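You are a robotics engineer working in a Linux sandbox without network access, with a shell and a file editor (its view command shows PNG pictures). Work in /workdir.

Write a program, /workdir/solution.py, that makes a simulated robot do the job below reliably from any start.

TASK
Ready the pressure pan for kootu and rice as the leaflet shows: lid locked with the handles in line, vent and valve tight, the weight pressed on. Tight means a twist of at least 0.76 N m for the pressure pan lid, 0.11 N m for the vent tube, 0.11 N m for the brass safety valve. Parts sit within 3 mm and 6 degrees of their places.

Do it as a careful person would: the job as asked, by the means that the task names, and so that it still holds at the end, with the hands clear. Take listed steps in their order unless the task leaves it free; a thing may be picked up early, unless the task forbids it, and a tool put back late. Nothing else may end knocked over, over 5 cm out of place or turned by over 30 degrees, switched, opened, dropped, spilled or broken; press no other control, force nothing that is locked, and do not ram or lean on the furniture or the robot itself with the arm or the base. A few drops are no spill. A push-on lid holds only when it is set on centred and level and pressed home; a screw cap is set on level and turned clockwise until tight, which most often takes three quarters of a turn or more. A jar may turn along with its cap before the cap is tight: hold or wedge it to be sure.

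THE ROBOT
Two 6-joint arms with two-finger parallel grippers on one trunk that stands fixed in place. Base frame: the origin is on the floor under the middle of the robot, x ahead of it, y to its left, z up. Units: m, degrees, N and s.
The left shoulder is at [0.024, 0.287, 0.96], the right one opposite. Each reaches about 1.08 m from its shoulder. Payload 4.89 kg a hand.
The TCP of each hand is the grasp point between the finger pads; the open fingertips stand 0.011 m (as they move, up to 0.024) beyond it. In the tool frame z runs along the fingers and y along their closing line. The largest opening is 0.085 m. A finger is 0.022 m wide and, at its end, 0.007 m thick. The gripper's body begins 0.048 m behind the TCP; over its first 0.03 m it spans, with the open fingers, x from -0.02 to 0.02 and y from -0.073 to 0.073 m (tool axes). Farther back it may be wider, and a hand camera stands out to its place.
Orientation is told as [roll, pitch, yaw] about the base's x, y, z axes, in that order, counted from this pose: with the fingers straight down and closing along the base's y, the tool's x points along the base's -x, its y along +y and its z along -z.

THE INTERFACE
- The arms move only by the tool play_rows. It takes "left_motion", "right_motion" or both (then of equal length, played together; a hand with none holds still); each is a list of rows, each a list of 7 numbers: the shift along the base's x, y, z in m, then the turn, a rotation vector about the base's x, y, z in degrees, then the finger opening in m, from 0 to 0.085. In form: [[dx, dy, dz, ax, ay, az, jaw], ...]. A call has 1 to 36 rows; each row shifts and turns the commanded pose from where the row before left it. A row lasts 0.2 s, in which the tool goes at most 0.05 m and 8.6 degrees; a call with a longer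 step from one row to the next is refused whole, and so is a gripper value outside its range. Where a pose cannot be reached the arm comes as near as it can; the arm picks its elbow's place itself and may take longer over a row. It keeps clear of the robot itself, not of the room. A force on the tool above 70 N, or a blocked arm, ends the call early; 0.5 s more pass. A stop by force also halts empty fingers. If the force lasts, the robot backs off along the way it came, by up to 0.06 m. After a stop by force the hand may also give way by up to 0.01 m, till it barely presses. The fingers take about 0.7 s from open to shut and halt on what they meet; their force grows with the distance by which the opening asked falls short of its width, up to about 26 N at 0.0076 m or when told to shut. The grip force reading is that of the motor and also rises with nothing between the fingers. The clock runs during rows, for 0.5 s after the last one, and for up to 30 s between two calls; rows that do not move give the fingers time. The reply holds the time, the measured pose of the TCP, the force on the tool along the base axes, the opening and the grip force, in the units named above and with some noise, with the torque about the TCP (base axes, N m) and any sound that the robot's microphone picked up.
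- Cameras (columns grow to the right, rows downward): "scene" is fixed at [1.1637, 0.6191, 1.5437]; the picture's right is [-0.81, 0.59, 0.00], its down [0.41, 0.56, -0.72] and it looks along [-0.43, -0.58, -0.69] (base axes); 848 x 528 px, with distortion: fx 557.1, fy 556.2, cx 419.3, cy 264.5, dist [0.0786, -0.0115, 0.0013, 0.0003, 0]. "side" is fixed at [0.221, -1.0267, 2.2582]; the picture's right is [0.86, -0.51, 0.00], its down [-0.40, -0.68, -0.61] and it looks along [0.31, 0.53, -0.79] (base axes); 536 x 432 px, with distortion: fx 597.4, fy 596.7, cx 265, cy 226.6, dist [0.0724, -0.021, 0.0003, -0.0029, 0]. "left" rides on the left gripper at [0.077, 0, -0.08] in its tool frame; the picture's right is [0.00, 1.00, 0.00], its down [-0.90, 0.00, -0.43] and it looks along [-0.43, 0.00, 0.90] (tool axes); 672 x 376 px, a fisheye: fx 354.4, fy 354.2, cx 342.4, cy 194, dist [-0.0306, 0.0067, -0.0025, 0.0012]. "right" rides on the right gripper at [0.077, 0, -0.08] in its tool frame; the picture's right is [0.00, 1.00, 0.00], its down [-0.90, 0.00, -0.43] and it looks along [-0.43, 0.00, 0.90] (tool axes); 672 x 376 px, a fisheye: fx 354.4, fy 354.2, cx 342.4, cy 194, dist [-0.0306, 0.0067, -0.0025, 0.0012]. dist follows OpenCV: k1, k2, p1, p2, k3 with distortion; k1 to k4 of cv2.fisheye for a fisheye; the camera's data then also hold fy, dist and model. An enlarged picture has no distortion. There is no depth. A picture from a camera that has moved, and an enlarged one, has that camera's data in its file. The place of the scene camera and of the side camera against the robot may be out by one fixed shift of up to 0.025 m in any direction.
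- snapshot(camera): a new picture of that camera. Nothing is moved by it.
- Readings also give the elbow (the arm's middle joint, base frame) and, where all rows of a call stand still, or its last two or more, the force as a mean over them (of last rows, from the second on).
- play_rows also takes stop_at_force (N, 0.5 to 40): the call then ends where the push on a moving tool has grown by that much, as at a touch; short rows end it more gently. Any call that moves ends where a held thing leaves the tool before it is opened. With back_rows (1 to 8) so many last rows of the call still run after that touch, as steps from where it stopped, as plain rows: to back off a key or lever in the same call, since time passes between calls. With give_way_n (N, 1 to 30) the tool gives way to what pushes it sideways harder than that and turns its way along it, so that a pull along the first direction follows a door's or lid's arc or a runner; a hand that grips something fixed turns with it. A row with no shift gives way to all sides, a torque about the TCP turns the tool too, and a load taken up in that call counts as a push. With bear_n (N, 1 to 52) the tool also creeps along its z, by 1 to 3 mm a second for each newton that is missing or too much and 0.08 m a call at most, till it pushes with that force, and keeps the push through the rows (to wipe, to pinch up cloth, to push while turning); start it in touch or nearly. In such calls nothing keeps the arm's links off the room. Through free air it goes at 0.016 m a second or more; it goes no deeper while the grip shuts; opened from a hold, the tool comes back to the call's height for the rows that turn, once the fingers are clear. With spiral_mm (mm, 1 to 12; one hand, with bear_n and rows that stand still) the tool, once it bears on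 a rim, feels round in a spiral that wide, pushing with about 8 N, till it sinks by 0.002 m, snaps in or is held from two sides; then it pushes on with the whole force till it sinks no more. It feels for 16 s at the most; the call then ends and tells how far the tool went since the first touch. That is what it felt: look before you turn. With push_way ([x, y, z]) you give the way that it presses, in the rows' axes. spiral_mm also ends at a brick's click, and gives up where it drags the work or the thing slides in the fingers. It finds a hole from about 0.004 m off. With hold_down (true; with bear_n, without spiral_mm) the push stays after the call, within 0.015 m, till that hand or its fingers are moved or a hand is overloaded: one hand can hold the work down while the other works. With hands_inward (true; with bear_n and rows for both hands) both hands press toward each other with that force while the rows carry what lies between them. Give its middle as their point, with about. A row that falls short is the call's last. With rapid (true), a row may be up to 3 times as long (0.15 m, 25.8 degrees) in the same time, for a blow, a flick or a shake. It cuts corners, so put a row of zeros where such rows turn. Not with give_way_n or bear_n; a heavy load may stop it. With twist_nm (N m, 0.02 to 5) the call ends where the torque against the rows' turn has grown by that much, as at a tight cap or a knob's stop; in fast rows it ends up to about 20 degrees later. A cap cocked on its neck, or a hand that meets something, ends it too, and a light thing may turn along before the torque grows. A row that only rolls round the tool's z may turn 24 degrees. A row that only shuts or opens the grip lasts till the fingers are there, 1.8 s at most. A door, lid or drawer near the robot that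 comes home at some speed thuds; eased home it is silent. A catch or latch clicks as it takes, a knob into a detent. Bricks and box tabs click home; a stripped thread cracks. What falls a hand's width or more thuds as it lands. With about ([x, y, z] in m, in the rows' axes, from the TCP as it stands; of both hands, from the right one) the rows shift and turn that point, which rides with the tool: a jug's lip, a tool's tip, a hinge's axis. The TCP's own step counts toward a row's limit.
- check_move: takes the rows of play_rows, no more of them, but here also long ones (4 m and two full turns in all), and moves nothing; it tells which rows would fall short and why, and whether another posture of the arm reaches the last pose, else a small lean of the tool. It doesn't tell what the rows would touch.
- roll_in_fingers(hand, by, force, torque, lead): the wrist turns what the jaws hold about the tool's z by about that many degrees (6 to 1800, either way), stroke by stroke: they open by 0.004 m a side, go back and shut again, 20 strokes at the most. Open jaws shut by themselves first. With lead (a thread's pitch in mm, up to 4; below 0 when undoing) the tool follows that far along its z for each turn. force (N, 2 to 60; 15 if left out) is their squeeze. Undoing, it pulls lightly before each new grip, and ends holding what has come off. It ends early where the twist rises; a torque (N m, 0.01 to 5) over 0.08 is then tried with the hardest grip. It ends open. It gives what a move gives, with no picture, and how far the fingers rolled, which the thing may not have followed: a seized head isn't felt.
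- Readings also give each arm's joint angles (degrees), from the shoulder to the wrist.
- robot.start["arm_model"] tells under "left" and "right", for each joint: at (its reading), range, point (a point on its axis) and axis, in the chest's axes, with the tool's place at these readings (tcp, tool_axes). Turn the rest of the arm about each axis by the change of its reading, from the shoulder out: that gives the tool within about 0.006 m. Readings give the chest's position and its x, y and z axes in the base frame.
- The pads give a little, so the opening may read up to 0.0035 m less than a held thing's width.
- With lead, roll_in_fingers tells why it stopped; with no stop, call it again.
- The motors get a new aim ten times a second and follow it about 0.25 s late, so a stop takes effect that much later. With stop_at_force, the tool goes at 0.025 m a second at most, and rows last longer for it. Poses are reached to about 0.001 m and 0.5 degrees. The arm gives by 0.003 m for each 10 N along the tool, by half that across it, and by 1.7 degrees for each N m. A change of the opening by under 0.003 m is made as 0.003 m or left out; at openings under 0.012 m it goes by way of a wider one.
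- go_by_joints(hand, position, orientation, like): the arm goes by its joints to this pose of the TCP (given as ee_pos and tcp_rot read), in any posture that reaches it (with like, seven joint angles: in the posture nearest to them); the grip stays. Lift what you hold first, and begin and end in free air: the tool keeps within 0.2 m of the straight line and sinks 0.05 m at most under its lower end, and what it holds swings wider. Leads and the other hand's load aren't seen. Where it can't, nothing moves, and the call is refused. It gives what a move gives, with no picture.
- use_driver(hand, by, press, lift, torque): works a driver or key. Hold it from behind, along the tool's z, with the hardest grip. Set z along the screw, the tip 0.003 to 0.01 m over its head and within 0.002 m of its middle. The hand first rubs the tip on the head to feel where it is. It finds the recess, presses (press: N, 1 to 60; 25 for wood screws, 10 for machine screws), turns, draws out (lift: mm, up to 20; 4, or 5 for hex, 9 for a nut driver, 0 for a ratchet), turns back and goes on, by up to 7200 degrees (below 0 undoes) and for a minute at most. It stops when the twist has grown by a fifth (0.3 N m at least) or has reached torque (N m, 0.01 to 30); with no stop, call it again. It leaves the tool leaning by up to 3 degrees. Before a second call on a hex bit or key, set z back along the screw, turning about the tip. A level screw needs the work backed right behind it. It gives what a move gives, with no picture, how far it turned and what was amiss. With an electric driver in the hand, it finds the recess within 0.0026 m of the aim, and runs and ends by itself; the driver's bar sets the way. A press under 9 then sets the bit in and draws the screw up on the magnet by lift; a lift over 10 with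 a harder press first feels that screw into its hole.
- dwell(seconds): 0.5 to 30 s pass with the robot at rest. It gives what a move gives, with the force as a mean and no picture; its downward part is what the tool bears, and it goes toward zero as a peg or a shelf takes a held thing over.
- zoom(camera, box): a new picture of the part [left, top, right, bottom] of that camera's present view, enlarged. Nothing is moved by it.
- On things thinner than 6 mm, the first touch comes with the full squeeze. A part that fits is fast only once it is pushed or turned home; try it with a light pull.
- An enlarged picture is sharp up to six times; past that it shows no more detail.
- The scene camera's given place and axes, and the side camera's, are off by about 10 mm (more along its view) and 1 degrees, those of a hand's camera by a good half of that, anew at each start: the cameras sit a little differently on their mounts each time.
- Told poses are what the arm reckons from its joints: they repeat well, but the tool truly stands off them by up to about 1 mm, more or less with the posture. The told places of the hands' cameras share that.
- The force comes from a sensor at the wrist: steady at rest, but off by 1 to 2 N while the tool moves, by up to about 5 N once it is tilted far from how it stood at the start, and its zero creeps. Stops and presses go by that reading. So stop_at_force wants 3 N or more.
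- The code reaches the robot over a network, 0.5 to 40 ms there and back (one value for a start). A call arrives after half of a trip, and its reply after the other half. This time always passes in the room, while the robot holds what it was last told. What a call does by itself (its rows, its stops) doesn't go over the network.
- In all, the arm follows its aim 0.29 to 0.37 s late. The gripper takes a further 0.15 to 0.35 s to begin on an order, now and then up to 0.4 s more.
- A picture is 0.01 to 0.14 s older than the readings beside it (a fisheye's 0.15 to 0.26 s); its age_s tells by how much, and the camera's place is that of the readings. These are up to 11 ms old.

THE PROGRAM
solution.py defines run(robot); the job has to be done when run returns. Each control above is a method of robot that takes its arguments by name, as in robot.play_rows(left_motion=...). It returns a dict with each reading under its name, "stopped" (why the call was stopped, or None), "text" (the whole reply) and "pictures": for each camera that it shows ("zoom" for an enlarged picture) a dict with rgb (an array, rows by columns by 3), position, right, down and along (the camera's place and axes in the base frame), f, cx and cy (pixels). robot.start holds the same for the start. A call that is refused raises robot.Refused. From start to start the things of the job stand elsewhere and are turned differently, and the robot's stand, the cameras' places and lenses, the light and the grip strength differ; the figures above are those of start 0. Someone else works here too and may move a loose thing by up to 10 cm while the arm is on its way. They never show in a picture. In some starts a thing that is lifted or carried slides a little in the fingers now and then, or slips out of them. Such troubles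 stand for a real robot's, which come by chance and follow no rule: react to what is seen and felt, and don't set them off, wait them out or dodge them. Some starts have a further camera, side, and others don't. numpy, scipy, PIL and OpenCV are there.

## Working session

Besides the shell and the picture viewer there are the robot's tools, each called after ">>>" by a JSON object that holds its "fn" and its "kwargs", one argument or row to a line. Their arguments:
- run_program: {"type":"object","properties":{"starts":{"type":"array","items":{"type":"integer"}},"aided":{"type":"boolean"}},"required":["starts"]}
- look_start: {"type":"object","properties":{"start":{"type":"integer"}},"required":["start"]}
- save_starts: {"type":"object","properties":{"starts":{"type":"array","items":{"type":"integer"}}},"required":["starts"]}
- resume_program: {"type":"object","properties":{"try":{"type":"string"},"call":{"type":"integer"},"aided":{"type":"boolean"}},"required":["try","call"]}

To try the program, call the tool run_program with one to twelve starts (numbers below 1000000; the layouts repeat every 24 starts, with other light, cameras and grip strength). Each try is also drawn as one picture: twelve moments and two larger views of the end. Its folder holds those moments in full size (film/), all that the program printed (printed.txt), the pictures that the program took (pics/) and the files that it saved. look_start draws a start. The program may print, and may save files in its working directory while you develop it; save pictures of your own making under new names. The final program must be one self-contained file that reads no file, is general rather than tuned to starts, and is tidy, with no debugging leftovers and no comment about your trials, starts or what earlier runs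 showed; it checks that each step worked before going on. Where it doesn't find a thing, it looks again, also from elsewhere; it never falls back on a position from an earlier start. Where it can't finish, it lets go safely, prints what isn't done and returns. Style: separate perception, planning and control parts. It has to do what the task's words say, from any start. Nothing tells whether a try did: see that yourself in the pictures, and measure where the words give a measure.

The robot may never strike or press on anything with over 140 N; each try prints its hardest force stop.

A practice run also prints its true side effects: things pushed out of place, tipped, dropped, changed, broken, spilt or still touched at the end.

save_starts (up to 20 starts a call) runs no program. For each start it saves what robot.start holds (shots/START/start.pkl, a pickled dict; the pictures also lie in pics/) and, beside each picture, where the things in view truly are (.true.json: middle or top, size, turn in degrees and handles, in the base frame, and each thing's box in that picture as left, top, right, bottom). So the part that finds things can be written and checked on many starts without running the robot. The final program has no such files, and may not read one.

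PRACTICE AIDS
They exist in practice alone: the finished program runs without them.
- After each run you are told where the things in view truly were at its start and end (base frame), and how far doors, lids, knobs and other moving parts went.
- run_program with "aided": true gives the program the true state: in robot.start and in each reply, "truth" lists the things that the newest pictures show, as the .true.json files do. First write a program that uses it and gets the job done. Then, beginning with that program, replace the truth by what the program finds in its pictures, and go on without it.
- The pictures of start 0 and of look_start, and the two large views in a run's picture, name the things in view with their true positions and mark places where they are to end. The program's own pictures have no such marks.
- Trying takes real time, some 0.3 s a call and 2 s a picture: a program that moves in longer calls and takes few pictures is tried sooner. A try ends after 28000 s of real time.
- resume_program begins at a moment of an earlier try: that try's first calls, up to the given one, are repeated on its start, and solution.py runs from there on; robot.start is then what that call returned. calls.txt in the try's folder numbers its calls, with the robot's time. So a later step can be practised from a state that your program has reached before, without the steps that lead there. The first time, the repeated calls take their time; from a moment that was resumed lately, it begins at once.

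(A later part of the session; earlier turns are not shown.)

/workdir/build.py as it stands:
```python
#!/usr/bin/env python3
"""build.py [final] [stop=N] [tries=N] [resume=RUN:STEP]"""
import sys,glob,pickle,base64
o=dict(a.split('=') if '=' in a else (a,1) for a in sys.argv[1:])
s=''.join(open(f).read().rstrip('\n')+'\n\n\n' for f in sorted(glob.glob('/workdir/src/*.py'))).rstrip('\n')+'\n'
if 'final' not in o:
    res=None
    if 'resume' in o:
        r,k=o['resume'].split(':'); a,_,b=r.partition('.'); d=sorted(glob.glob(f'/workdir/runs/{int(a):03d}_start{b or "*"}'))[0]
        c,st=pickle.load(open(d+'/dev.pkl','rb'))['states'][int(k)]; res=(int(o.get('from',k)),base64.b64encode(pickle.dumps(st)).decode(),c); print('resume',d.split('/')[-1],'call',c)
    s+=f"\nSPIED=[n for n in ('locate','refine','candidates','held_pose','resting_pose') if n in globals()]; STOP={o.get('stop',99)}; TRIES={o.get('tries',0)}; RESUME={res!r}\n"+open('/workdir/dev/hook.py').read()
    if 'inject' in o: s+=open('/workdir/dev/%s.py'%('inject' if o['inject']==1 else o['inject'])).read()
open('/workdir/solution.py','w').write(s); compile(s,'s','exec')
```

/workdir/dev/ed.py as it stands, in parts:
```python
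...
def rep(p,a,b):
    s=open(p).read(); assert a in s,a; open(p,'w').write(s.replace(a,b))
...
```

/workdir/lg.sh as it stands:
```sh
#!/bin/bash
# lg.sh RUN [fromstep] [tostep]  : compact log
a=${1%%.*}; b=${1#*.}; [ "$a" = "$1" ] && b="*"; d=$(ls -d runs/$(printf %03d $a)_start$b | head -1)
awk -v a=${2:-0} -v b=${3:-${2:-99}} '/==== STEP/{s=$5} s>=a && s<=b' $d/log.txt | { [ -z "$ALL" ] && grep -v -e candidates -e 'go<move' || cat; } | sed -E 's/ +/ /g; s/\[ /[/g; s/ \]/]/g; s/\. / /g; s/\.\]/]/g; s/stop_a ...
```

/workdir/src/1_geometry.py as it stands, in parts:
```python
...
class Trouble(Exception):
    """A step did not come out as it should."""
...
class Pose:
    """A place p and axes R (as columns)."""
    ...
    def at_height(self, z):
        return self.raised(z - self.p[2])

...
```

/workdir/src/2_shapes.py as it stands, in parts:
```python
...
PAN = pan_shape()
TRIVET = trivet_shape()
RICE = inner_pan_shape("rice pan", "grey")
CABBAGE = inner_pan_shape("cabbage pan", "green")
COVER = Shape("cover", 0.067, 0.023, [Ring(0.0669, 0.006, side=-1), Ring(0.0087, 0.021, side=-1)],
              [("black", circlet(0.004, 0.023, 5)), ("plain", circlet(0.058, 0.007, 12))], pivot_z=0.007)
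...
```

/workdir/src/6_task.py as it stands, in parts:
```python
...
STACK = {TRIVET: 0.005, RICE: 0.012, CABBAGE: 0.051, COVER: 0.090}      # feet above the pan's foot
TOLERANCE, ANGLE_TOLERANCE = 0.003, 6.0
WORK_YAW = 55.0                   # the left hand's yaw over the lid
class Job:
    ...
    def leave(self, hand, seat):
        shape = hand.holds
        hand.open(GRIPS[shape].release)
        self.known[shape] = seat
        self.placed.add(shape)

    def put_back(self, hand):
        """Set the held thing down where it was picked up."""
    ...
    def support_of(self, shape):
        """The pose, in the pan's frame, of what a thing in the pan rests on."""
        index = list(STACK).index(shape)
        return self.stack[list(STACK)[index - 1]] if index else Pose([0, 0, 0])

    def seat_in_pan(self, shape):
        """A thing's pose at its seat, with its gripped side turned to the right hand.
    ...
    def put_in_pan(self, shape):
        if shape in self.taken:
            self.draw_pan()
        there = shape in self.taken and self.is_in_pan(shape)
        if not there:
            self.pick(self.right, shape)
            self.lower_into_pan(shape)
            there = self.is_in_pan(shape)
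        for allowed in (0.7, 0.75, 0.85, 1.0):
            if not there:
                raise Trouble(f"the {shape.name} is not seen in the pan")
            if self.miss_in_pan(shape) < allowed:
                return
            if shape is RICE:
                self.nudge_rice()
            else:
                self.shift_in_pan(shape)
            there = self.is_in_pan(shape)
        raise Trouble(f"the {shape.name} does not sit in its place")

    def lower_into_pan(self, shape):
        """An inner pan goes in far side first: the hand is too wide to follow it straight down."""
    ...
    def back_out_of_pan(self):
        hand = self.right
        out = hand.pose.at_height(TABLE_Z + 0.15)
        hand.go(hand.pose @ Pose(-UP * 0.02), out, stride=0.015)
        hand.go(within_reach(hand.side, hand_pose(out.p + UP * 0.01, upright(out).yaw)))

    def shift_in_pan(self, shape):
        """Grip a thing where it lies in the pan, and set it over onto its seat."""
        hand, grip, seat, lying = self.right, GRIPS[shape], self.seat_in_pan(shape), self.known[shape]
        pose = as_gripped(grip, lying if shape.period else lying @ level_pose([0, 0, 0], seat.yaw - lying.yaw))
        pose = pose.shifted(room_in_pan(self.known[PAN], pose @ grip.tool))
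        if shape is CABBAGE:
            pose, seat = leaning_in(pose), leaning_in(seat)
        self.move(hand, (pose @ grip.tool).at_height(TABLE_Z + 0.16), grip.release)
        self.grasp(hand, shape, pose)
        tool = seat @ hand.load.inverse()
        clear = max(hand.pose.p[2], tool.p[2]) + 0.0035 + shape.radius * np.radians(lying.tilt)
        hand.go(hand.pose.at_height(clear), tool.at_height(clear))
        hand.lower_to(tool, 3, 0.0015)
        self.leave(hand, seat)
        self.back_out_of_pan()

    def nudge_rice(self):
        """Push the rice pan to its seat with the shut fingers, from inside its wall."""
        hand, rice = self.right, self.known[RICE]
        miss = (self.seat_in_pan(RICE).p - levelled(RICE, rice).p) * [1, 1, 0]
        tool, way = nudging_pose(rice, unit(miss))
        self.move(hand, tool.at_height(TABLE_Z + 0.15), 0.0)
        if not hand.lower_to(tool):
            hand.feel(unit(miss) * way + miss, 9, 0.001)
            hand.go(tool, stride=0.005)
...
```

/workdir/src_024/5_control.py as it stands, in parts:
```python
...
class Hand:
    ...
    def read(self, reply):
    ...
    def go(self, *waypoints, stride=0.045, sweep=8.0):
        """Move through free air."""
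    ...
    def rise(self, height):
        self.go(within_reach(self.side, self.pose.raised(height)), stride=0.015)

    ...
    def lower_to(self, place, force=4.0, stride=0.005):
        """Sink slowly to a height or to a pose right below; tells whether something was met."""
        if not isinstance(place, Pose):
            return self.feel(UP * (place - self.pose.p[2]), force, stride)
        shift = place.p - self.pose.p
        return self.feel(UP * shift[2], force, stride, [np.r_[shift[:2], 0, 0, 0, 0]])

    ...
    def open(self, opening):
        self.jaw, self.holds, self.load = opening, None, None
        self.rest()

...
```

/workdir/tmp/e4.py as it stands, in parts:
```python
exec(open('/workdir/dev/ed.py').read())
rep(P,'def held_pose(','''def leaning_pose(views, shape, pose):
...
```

```bash
cd /workdir && cat src/5_control.py
```

```text
# ======================================================================================
# Control: one hand with its camera
# ======================================================================================

class Hand:
    def __init__(self, robot, side):
        self.robot, self.side, self.heard = robot, side, ""
        self.read(robot.start)
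        self.jaw = min(self.width, 0.085)
        self.lens = robot.start["pictures"].get(side) or robot.snapshot(camera=side)["pictures"][side]
        self.mount = self.pose.inverse() @ told_pose(self.lens)
        self.correction, self.calibrated = Pose([0, 0, 0]), False
        self.holds, self.load = None, None      # the shape in the fingers, its pose in the tool's axes

    def read(self, reply):
        side = self.side
        angles = Rotation.from_euler("xyz", reply[side + "_tcp_rot"], degrees=True)
        self.pose = Pose(reply[side + "_ee_pos"], angles.as_matrix() @ FINGERS_DOWN)
        self.width = reply[side + "_grip_width"]
        self.force = vec(*reply.get(side + "_mean force", reply[side + "_force"]))
        self.torque = vec(*reply[side + "_wrist_torque"])
        self.heard += str(reply.get("heard") or "")
        joints = reply[side + "_joint angles"]
        self.wound = (joints[-1] - joints[0]) * (1 if side == "left" else -1)
        return reply

    def call(self, control, **arguments):
        return self.read(getattr(self.robot, control)(**arguments))

    def play(self, rows, **options):
        """Play steps (shift, turn) at the present opening; gives why they were stopped, if so."""
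        rows = [[*map(float, row), float(self.jaw)] for row in rows]
        for first in range(0, len(rows), 36):
            reply = self.call("play_rows", **{self.side + "_motion": rows[first:first + 36]}, **options)
            if reply["stopped"]:
                return reply["stopped"]
        return None

    def rest(self, count=2, **options):
        return self.play(np.zeros((count, 6)), **options)

    def go(self, *waypoints, stride=0.045, sweep=8.0):
        """Move through free air."""
        if self.holds:
            stride = min(stride, 0.03)
        for way in (waypoints, waypoints[-1:]):
            stopped = self.play(path_rows(self.pose, self.wound, way, stride, sweep) + [np.zeros(6)] * 2)
            self.feel_load()
            if stopped or norm(self.pose.p - way[-1].p) < 0.002:
                break
        if stopped or norm(self.pose.p - waypoints[-1].p) > 0.004:
            raise Trouble(f"the {self.side} hand did not get there ({stopped or 'out of reach'})")

    def settle(self, pose):
        """Come down onto a place again till the level miss is slight; the arm ignores tiny steps."""
        for slight in (0.0003, 0.0004, 0.0005, 0.0006):
            miss = (pose.p - self.pose.p) * [1, 1, 0]
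            if norm(miss) < slight:
                break
            up, down = np.r_[0.8 * miss + UP * 0.003, 0, 0, 0], vec(0, 0, -0.001, 0, 0, 0)
            self.play([up, down, down, down, np.zeros(6)])

    def rise(self, height):
        self.go(within_reach(self.side, self.pose.raised(height)), stride=0.015)

    def feel(self, shift, force=4.0, stride=0.005, first=()):
        """Shift slowly; tells whether something was met on the way."""
        count = int(norm(shift) / stride) + 1
        rows = [*first] + [np.r_[shift / count, 0, 0, 0]] * count
        goal = self.pose.p + sum(rows)[:3]
        stopped = self.play(rows, stop_at_force=force)
        self.feel_load()
        if not stopped and norm(self.pose.p - goal) > 0.005:
            raise Trouble(f"the {self.side} hand did not get there (out of reach)")
        return stopped is not None

    def lower_to(self, place, force=4.0, stride=0.005):
        """Sink slowly to a height or to a pose right below; tells whether something was met."""
        if not isinstance(place, Pose):
            return self.feel(UP * (place - self.pose.p[2]), force, stride)
        shift = place.p - self.pose.p
        return self.feel(UP * shift[2], force, stride, [np.r_[shift[:2], 0, 0, 0, 0]])

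    def touch_down(self, depth):
        if not self.lower_to(self.pose.p[2] - depth, 3, 0.001):
            raise Trouble(f"the {self.side} hand felt nothing under it")

    def swivel(self, axis_point, angle, sweep=2.0, **options):
        """Turn about the vertical through a point."""
        count = int(abs(angle) / sweep) + 1
        about = [*map(float, (axis_point - self.pose.p)[:2]), 0.0]
        return self.play([vec(0, 0, 0, 0, 0, angle / count)] * count + [np.zeros(6)] * 3,
                         about=about, **options)

    def twist_about(self, axis_point, free_force):
        """The torque on the tool about the vertical through a point."""
        return (self.torque + np.cross(self.pose.p - axis_point, self.force - free_force))[2]

    def open(self, opening):
        self.jaw, self.holds, self.load = opening, None, None
        self.rest()

    def shut(self, shape, pose, width):
        """Close the fingers on a thing at that pose, and make sure that they hold it."""
        self.jaw = 0.0
        self.rest(3)
        if abs(self.width - width) > min(0.003, 0.6 * width):
            raise Trouble(f"the fingers missed the {shape.name}")
        self.holds, self.load, self.held_width = shape, self.pose.inverse() @ pose, self.width

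    def feel_load(self):
        if self.holds and self.width < self.held_width - min(0.005, 0.6 * self.held_width):
            slip = Slip(self.holds, self.pose @ self.load)
            self.holds, self.load = None, None
            raise slip

    def hull(self):
        points = hand_hull(max(self.width, self.jaw))
        if self.holds not in GRIPS:
            return points
        return np.vstack([points, self.load @ underside(self.holds) + UP * GRIPS[self.holds].droop])

    def look(self, point=None, radius=None):
        """A view from the hand's camera: all of it, or enlarged around a point."""
        if point is None:
            picture = self.robot.snapshot(camera=self.side)["pictures"][self.side]
        else:
            sight = (self.pose @ self.mount @ self.correction).inverse() @ point
            size = vec(*self.lens["rgb"].shape[1::-1])
            half = np.clip(self.lens["f"] * np.arctan2(radius, norm(sight)), 56, size[1] / 2)
            middle = np.clip(to_pixels(self.lens, sight), half, size - half)
            box = [int(round(v)) for v in (*(middle - half), *(middle + half))]
            picture = self.robot.zoom(camera=self.side, box=box)["pictures"]["zoom"]
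        return View(picture, self.correction, self.pose, self.width)
```

```bash
cd /workdir && cat dev/ed.py && cat > tmp/e.py <<'EOF'
exec(open('dev/ed.py').read())
rep(T,'''            if shape is RICE:
                self.nudge_rice()
            else:
''','''            if shape is RICE:
                self.nudge_rice()
            elif self.known[shape].tilt > 3:
                self.take_out_of_pan(shape)
                self.put_in_pan(BORNE_BY[shape])
                raise Trouble(f"the {shape.name} did not lie level")
            else:
''')
rep(T,'''        index = list(STACK).index(shape)
        return self.stack[list(STACK)[index - 1]] if index else Pose([0, 0, 0])
''','''        return self.stack[BORNE_BY[shape]] if shape in BORNE_BY else Pose([0, 0, 0])
''')
rep(T,'''TOLERANCE, ANGLE_TOLERANCE =''','''BORNE_BY = {RICE: TRIVET, CABBAGE: RICE, COVER: CABBAGE}
TOLERANCE, ANGLE_TOLERANCE =''')
rep(T,'''    def shift_in_pan(self, shape):
        """Grip a thing where it lies in the pan, and set it over onto its seat."""
''','''    def lift_in_pan(self, shape):
        """Grip a thing where it lies in the pan and lift it over its seat; gives the tool's pose there."""
''')
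rep(T,'''        hand.go(hand.pose.at_height(clear), tool.at_height(clear))
        hand.lower_to(tool, 3, 0.0015)
        self.leave(hand, seat)
        self.back_out_of_pan()
''','''        hand.go(hand.pose.at_height(clear), tool.at_height(clear))
        return tool

    def shift_in_pan(self, shape):
        self.right.lower_to(self.lift_in_pan(shape), 3, 0.0015)
        self.leave(self.right, self.seat_in_pan(shape))
        self.back_out_of_pan()

    def take_out_of_pan(self, shape):
        self.lift_in_pan(shape)
        self.right.rise(PAN.height - STACK[shape])
        self.put_back(self.right)
''')
EOF
python3 tmp/e.py && ./build.py resume=26.137:5 from=4 stop=6
```

```text
def sub(p,a,b,new):
    s=open(p).read(); i=s.index(a); j=s.index(b,i+1) if b else len(s); open(p,'w').write(s[:i]+new+s[j:])
def rep(p,a,b):
    s=open(p).read(); assert a in s,a; open(p,'w').write(s.replace(a,b))
G,S,P,PL,C,T=['/workdir/src/'+x+'.py' for x in ('1_geometry','2_shapes','3_perception','4_planning','5_control','6_task')]
H='/workdir/dev/hook.py'
resume 026_start137 call 89
```

>>> {"fn": "resume_program", "kwargs": {
  "try": "026_start137",
  "call": 89,
  "aided": true
}}

```text
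start 137: the program ran to its end; ended at 433 s after 115 calls; force stops 0; side effects: none; picture: runs/028_start137/film.png
truly, at the start (base frame, m): pressure pan middle [0.799, 0.044, 0.796], turned -177.0 degrees; lifting trivet middle [0.714, -0.189, 0.794], turned -87.0 degrees; rice pan middle [0.715, -0.387, 0.766], turned -87.0 degrees; cabbage pan middle [0.888, -0.198, 0.766], turned -87.0 degrees; flat pan cover middle [0.887, -0.378, 0.755], turned -87.0 degrees; red washer middle [0.688, 0.502, 0.754], turned -88.0 degrees; black washer middle [0.693, 0.362, 0.754], turned -88.0 degrees; pressure pan lid middle [0.853, 0.368, 0.769], turned -88.0 degrees; vent tube middle [0.691, 0.432, 0.765], turned -88.0 degrees; brass safety valve middle [0.695, 0.292, 0.752], turned -88.0 degrees; small whistle weight middle [0.698, 0.222, 0.767], turned -88.0 degrees; teal tray middle [0.797, -0.283, 0.746], turned -87.0 degrees
truly, at the end (base frame, m): pressure pan middle [0.745, 0.044, 0.796], turned -178.0 degrees; lifting trivet middle [0.811, 0.047, 0.795], turned 2.0 degrees; rice pan middle [0.812, 0.046, 0.774], turned -85.0 degrees; cabbage pan middle [0.888, -0.201, 0.766], turned -79.0 degrees; flat pan cover middle [0.887, -0.378, 0.755], turned -87.0 degrees; red washer middle [0.688, 0.502, 0.754], turned -88.0 degrees; black washer middle [0.693, 0.362, 0.754], turned -88.0 degrees; pressure pan lid middle [0.853, 0.368, 0.769], turned -88.0 degrees; vent tube middle [0.691, 0.432, 0.765], turned -88.0 degrees; brass safety valve middle [0.695, 0.292, 0.752], turned -88.0 degrees; small whistle weight middle [0.698, 0.222, 0.767], turned -88.0 degrees
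4@129: Trouble: the cabbage pan did not lie level.
4@146: Trouble: the fingers missed the cabbage pan.
4@164: Trouble: the fingers missed the cabbage pan.
4@182: Trouble: the fingers missed the cabbage pan.
4@200: Trouble: the fingers missed the cabbage pan.
4@204: Stopped, since the fingers missed the cabbage pan. Not done: the cabbage pan on the rice pan; the cover on the | calls 204 pics 40 228s
```

```bash
cd /workdir && ./lg.sh 28.137 | cut -c1-220 | grep -v -e 'refine PAN' -e 'pose PAN' | head -70
```

```text
[91 197s] ==== STEP 4 the cabbage pan on the rice pan
[99 214s] #4 locate CABBAGE 006_zoom [811.1 43.8 791.9] y1.3 t0.0 e0.97 c0.68 dg [-0.5 -2.4 0.9] err [0.1 0.8 -1.1] -0.0 0.2s
[99 214s] #5 locate PAN 006_zoom [811.2 46 739.9] y-178.7 t0.1 e0.68 c0.89 dg [0.4 -0.1 -0.1] err [-0.3 -0.3 -0.1] -0.7 0.2s
[99 214s] LEAN CABBAGE [809 42.2 792.5] [-3.2 4.2 0]
[101 223s] R lower_to<grasp {sf: 4.0} [814 -15.5 850.6] [-2.3 4.2 1.4] w12.6 F [0.1 1 0.1] 
[102 224s] R shut<grasp [814.2 -15.8 850.3] [-2.5 4.2 1.3] w3.3 F [0.5 -0.2 0.3] => TRIVET[811 47 745] y2 t0 RICE[813 49 752] y-85 t0 CABBAGE[809 46 793] y-81 t6
[103 226s] R go<lift_in_pan [812.9 -17.6 859.8] [-2.4 0 1.3] w3.3 F [0.6 0.4 -3.5] => RICE[812 49 752] y-85 t0 CABBAGE[810 44 801] y-81 t4
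[104 228s] R go<rise [812.4 -17.3 921.3] [-2.4 0 1.3] w3.3 F [0.2 0.4 -3.5] => CABBAGE[810 44 863] y-81 t4
[106 235s] R go<set_down [888.3 -262.6 822.2] [0.1 0 0] w3.3 F [0.4 0.2 -3.4] => CABBAGE[887 -203 754] y-79 t10
[107 236s] R lower_to<set_down {sf: 5.0} [887.3 -262 806.8] [0.2 0 0] w1.9 F [0.5 0.6 -2.7] => CABBAGE[886 -199 747] y-79 t3
[108 239s] R lower_to<set_down {sf: 4.0} [888.1 -263.2 801.3] [0.4 -0.1 0.1] w1.5 F [0.1 0.3 -1.9] {stopped: touch} => CABBAGE[887 -199 744] y-79 t0
[109 240s] R open<put_back [888.1 -263.2 801.3] [0.4 -0.1 0.1] w21.8 F [-0.1 0.3 -0.4] 
[110 242s] R go<rise [888.1 -263.2 831.2] [0.4 -0.1 0.1] w21.8 F [0.6 0.2 -0.2] 
[118 257s] #11 locate RICE 010_zoom [812.5 49.4 751.3] y1.3 t0.0 e0.90 c0.93 dg [0.6 3.1 -0.7] err [0.5 0.4 -0.7] -0.0 0.2s
[118 257s] #12 locate PAN 010_zoom [811.6 46.3 740] y-178.7 t0.0 e0.71 c0.86 dg [0.2 0.3 0] err [-0 -0.1 0] -0.7 0.2s
[121 270s] R lower_to<nudge_rice {sf: 4.0} [807.7 7.9 809.9] [0.2 14.2 84.1] w0.0 F [0 0.2 0.5] 
[122 272s] R nudge_rice<put_in_pan {sf: 9} [807.2 -0.3 810.3] [0.2 14.2 84.1] w0.0 F [0.1 1.7 0.7] => RICE[812 46 752] y-85 t0
[123 274s] R go<nudge_rice [807.9 7.8 810] [-0.2 13.9 84] w0.0 F [0.2 -0.2 -0.1] 
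[124 277s] R go<back_out_of_pan [807.9 7 890.4] [-0.2 13.9 84] w0.0 F [-0.3 0.2 0.5] 
[125 279s] R go<back_out_of_pan [807.9 8.4 899.7] [0 0.1 84] w0.0 F [0.2 0.5 -0.9] 
[129 288s] #15 locate RICE 012_zoom [812 46.2 751.8] y1.3 t0.0 e0.94 c0.93 dg [0.5 -0.2 -0.2] err [-0 0.2 -0.2] -0.0 0.2s
[129 288s] #16 locate PAN 012_zoom [811.4 46.1 740] y-178.7 t0.0 e0.70 c0.86 dg [0.5 -0.1 0] err [-0.2 -0.3 0] -0.7 0.2s
[129 288s] !!! Trouble: the cabbage pan did not lie level.
[130 291s] R go<rise [793.4 1.3 1041.9] [0 18 -110.1] w85.1 F [0.7 0.7 -0.5] 
[138 307s] #21 locate CABBAGE 016_zoom [810.5 45.8 790] y1.3 t0.0 e0.46 c0.02 dg [-1.7 -0.9 -1] err [-76.5 244.8 46] 0.0 0.2s
[140 310s] #22 locate CABBAGE 017_zoom [807.2 41.8 790.8] y1.3 t0.0 e0.47 c0.02 dg [-4.9 -4.8 -0.2] err [-79.8 240.8 46.8] 0.0 0.2s
[142 315s] #23 resting_pose CABBAGE 018_zoom [886.7 -199.2 743.9] y-0.0 t0.0 e0.91 c0.82 dg [-1.2 -1.2 -0.1] err [-0.3 -0.2 -0.1] -0.0 0.2s
[144 318s] #24 refine CABBAGE 019_right [886.8 -199.2 743.7] y0.0 t0.2 e0.82 c0.82 dg [0.1 -0 -0.2] err [-0.2 -0.2 -0.3] -0.0 0.1s
[144 318s] #25 locate CABBAGE 019_right [886.6 -199.8 743.9] y-0.0 t0.2 e0.81 c0.79 dg [-0.2 -0.6 0.3] err [-0.4 -0.8 -0.1] -0.0 0.1s
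[145 320s] R lower_to<grasp {sf: 4.0} [886.3 -263.4 798.8] [-0.1 -0.1 -0.3] w22.6 F [0.4 0 0.1] 
[146 322s] R shut<grasp [886.3 -263.4 798.7] [-0.1 -0.1 -0.3] w1.5 F [0 0 0.5] => CABBAGE[887 -200 744] y-79 t0
[146 322s] !!! Trouble: the fingers missed the cabbage pan.
[147 323s] R open<recover [886.3 -263.5 798.7] [-0.1 -0.1 -0.3] w12.9 F [0.1 0.1 0.3] 
[148 325s] R go<rise [886.3 -263.3 838.8] [-0.1 -0.1 -0.3] w12.9 F [-0 0.4 -0.6] 
[156 340s] #30 locate CABBAGE 023_zoom [811.8 45.6 792.8] y1.3 t0.0 e0.45 c0.02 dg [-0 -0.9 1.8] err [-75.2 245.6 48.8] -0.0 0.2s
[158 344s] #31 locate CABBAGE 024_zoom [807.6 41.8 790.8] y1.3 t0.0 e0.45 c0.02 dg [-4.2 -4.7 -0.2] err [-79.4 241.8 46.8] -0.0 0.2s
[160 350s] #32 resting_pose CABBAGE 025_zoom [887.1 -199.8 743.8] y45.0 t0.0 e0.89 c0.87 dg [0.4 -0.6 -0.2] err [0.1 0.2 -0.2] 0.0 0.2s
[162 352s] #33 refine CABBAGE 026_right [887.2 -199.6 743.5] y45.0 t0.4 e0.83 c0.84 dg [0.2 0.2 -0.3] err [0.2 0.4 -0.5] 0.0 0.1s
[162 352s] #34 locate CABBAGE 026_right [887.7 -199.8 744] y45.0 t0.4 e0.90 c0.83 dg [0.4 -0.3 0.4] err [0.7 0.2 -0] 0.0 0.1s
[163 355s] R lower_to<grasp {sf: 4.0} [932.8 -245.3 797.9] [0.4 0.3 45] w22.6 F [0.5 0.5 0.2] 
[164 357s] R shut<grasp [932.8 -245.3 797.9] [0.4 0.2 45] w1.5 F [0.4 0.6 0.1] 
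[164 357s] !!! Trouble: the fingers missed the cabbage pan.
[165 358s] R open<recover [932.8 -245.3 797.9] [0.3 0.2 45] w12.9 F [0.6 0.4 -0.2] 
[166 360s] R go<rise [932.9 -245.1 838.1] [0.3 0.2 45] w12.9 F [0.3 0.3 -0.5] 
[174 375s] #39 locate CABBAGE 030_zoom [811.1 45.6 789.6] y1.3 t0.0 e0.52 c0.02 dg [-1 -0.9 -1.4] err [-75.9 245.6 45.6] -0.0 0.3s
[176 379s] #40 locate CABBAGE 031_zoom [805.1 42.7 795.5] y1.3 t0.0 e0.48 c0.02 dg [-6.9 -3.7 4.5] err [-81.9 242.7 51.5] 0.0 0.2s
[178 384s] #41 resting_pose CABBAGE 032_zoom [887.3 -200.4 743.6] y45.0 t0.0 e0.91 c0.87 dg [0.3 -0.6 -0.4] err [0.3 -0.4 -0.4] -0.0 0.2s
[180 387s] #42 refine CABBAGE 033_right [887.5 -200.2 743.2] y45.0 t0.4 e0.88 c0.85 dg [0.2 0.2 -0.4] err [0.5 -0.2 -0.8] 0.0 0.1s
[180 387s] #43 locate CABBAGE 033_right [887.8 -200.5 743.4] y45.0 t0.5 e0.89 c0.85 dg [0.3 -0.2 0.2] err [0.8 -0.5 -0.6] 0.0 0.1s
[181 389s] R lower_to<grasp {sf: 4.0} [933.2 -245.9 798.4] [-0.2 0.2 44.8] w22.6 F [0.3 -0.2 -0.2] 
[182 391s] R shut<grasp [933.2 -246 798.3] [-0.2 0.1 44.9] w1.5 F [0.3 -0.3 0.1] => CABBAGE[888 -201 744] y-79 t0
[182 391s] !!! Trouble: the fingers missed the cabbage pan.
[183 393s] R open<recover [933.2 -246 798.4] [-0.2 0.1 44.9] w12.9 F [0.3 -0.2 -0.1] 
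[184 395s] R go<rise [933.2 -245.8 838.1] [-0.2 0.1 44.9] w12.9 F [0.1 0.1 -0.3] 
[192 410s] #48 locate CABBAGE 037_zoom [810.7 45.5 789.9] y1.3 t0.0 e0.48 c0.02 dg [-1.3 -1 -1.1] err [-77.3 246.5 45.9] -0.0 0.3s
[194 414s] #49 locate CABBAGE 038_zoom [806 39.7 790] y1.3 t0.0 e0.42 c0.02 dg [-6 -6.8 -1] err [-82 240.7 46] -0.0 0.2s
[196 417s] #50 resting_pose CABBAGE 039_zoom [887.9 -200.4 743.9] y-45.0 t0.0 e0.90 c0.80 dg [0.6 0 -0.1] err [-0.1 0.6 -0.1] 0.0 0.2s
[198 420s] #51 refine CABBAGE 040_right [887.9 -200.5 743.8] y-45.0 t0.1 e0.75 c0.87 dg [0 -0.1 -0.1] err [-0.1 0.5 -0.2] -0.0 0.1s
[198 420s] #52 locate CABBAGE 040_right [887.1 -201.7 744.7] y-45.0 t0.1 e0.75 c0.93 dg [-0.8 -1.2 1] err [-0.9 -0.7 0.7] 0.0 0.1s
[199 422s] R lower_to<grasp {sf: 4.0} [842.3 -245.8 799.3] [-0.1 -0.2 -45.1] w22.6 F [0.3 0.8 0.2] 
[200 424s] R shut<grasp [842.2 -245.9 799.2] [-0.1 -0.3 -45.1] w1.5 F [0.3 0.8 0.2] 
[200 424s] !!! Trouble: the fingers missed the cabbage pan.
[201 425s] R open<recover [842.2 -245.9 799.2] [-0.1 -0.3 -45.1] w12.9 F [0.3 0.8 0.1] 
[202 427s] R go<rise [842.2 -245.9 838.8] [-0.1 -0.3 -45.1] w12.9 F [0.1 0.7 -0.4] 
[204 433s] !!! Stopped, since the fingers missed the cabbage pan Not done: the cabbage pan on the rice pan; the cover on the cabbage pan; the left hands camera checked; the pan held by its handle; the lid set on; the lid
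```

```bash
cd /workdir && for r in runs/02[3-6]_*; do awk '/==== STEP/{s=$5} (s==3||s==4)' $r/log.txt | grep -oE ' w *[0-9]\.[0-9] ' ; done | sort | uniq -c | tr '\n' ';'; cat > tmp/e.py <<'EOF'
exec(open('dev/ed.py').read())
rep(C,'''        if abs(self.width - width) > min(0.003, 0.6 * width):''','''        if abs(self.width - width) > 0.003 or self.width < EMPTY:''')
rep(C,'''self.width < self.held_width - min(0.005, 0.6 * self.held_width):''','''self.width < max(EMPTY, self.held_width - 0.005):''')
rep(C,'''class Hand:
''','''EMPTY = 0.0007                    # shut fingers that read less than this hold nothing


class Hand:
''')
EOF
python3 tmp/e.py && ./build.py resume=26.137:5 from=4 stop=6
```

```text
    120  w0.0 ;      6  w1.6 ;      4  w2.4 ;      3  w2.7 ;      1  w2.8 ;      6  w2.9 ;     22  w3.5 ;     44  w3.6 ;      2  w3.7 ;     48  w3.8 ;     47  w3.9 ;    151  w4.0 ;     78  w4.1 ;      6  w4.3 ;      6  w4.4 ;      6  w4.8 ;      1  w5.3 ;      2  w5.5 ;resume 026_start137 call 89awk: fatal: cannot open file `runs/023_start18/log.txt' for reading: No such file or directory
```

>>> {"fn": "resume_program", "kwargs": {
  "try": "026_start137",
  "call": 89,
  "aided": true
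}}

```text
start 137: the program ran to its end; ended at 388 s after 89 calls; force stops 0; side effects: none; picture: runs/029_start137/film.png
truly, at the start (base frame, m): pressure pan middle [0.799, 0.044, 0.796], turned -177.0 degrees; lifting trivet middle [0.714, -0.189, 0.794], turned -87.0 degrees; rice pan middle [0.715, -0.387, 0.766], turned -87.0 degrees; cabbage pan middle [0.888, -0.198, 0.766], turned -87.0 degrees; flat pan cover middle [0.887, -0.378, 0.755], turned -87.0 degrees; red washer middle [0.688, 0.502, 0.754], turned -88.0 degrees; black washer middle [0.693, 0.362, 0.754], turned -88.0 degrees; pressure pan lid middle [0.853, 0.368, 0.769], turned -88.0 degrees; vent tube middle [0.691, 0.432, 0.765], turned -88.0 degrees; brass safety valve middle [0.695, 0.292, 0.752], turned -88.0 degrees; small whistle weight middle [0.698, 0.222, 0.767], turned -88.0 degrees; teal tray middle [0.797, -0.283, 0.746], turned -87.0 degrees
truly, at the end (base frame, m): pressure pan middle [0.745, 0.044, 0.796], turned -178.0 degrees; lifting trivet middle [0.812, 0.047, 0.795], turned 2.0 degrees; cabbage pan middle [0.813, 0.048, 0.813], turned -83.0 degrees; flat pan cover middle [0.812, 0.047, 0.841], turned -86.0 degrees; red washer middle [0.688, 0.502, 0.754], turned -88.0 degrees; black washer middle [0.693, 0.362, 0.754], turned -88.0 degrees; pressure pan lid middle [0.853, 0.368, 0.769], turned -88.0 degrees; vent tube middle [0.691, 0.432, 0.765], turned -88.0 degrees; brass safety valve middle [0.695, 0.292, 0.752], turned -88.0 degrees; small whistle weight middle [0.698, 0.222, 0.767], turned -88.0 degrees; leaflet middle [1.119, 0.027, 0.873], turned -89.0 degrees; teal tray middle [0.797, -0.283, 0.746], turned -87.0 degrees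; teal tray middle [0.803, 0.366, 0.748], turned -88.0 degrees
4@129: Trouble: the cabbage pan did not lie level. | calls 178 pics 27 197s
```

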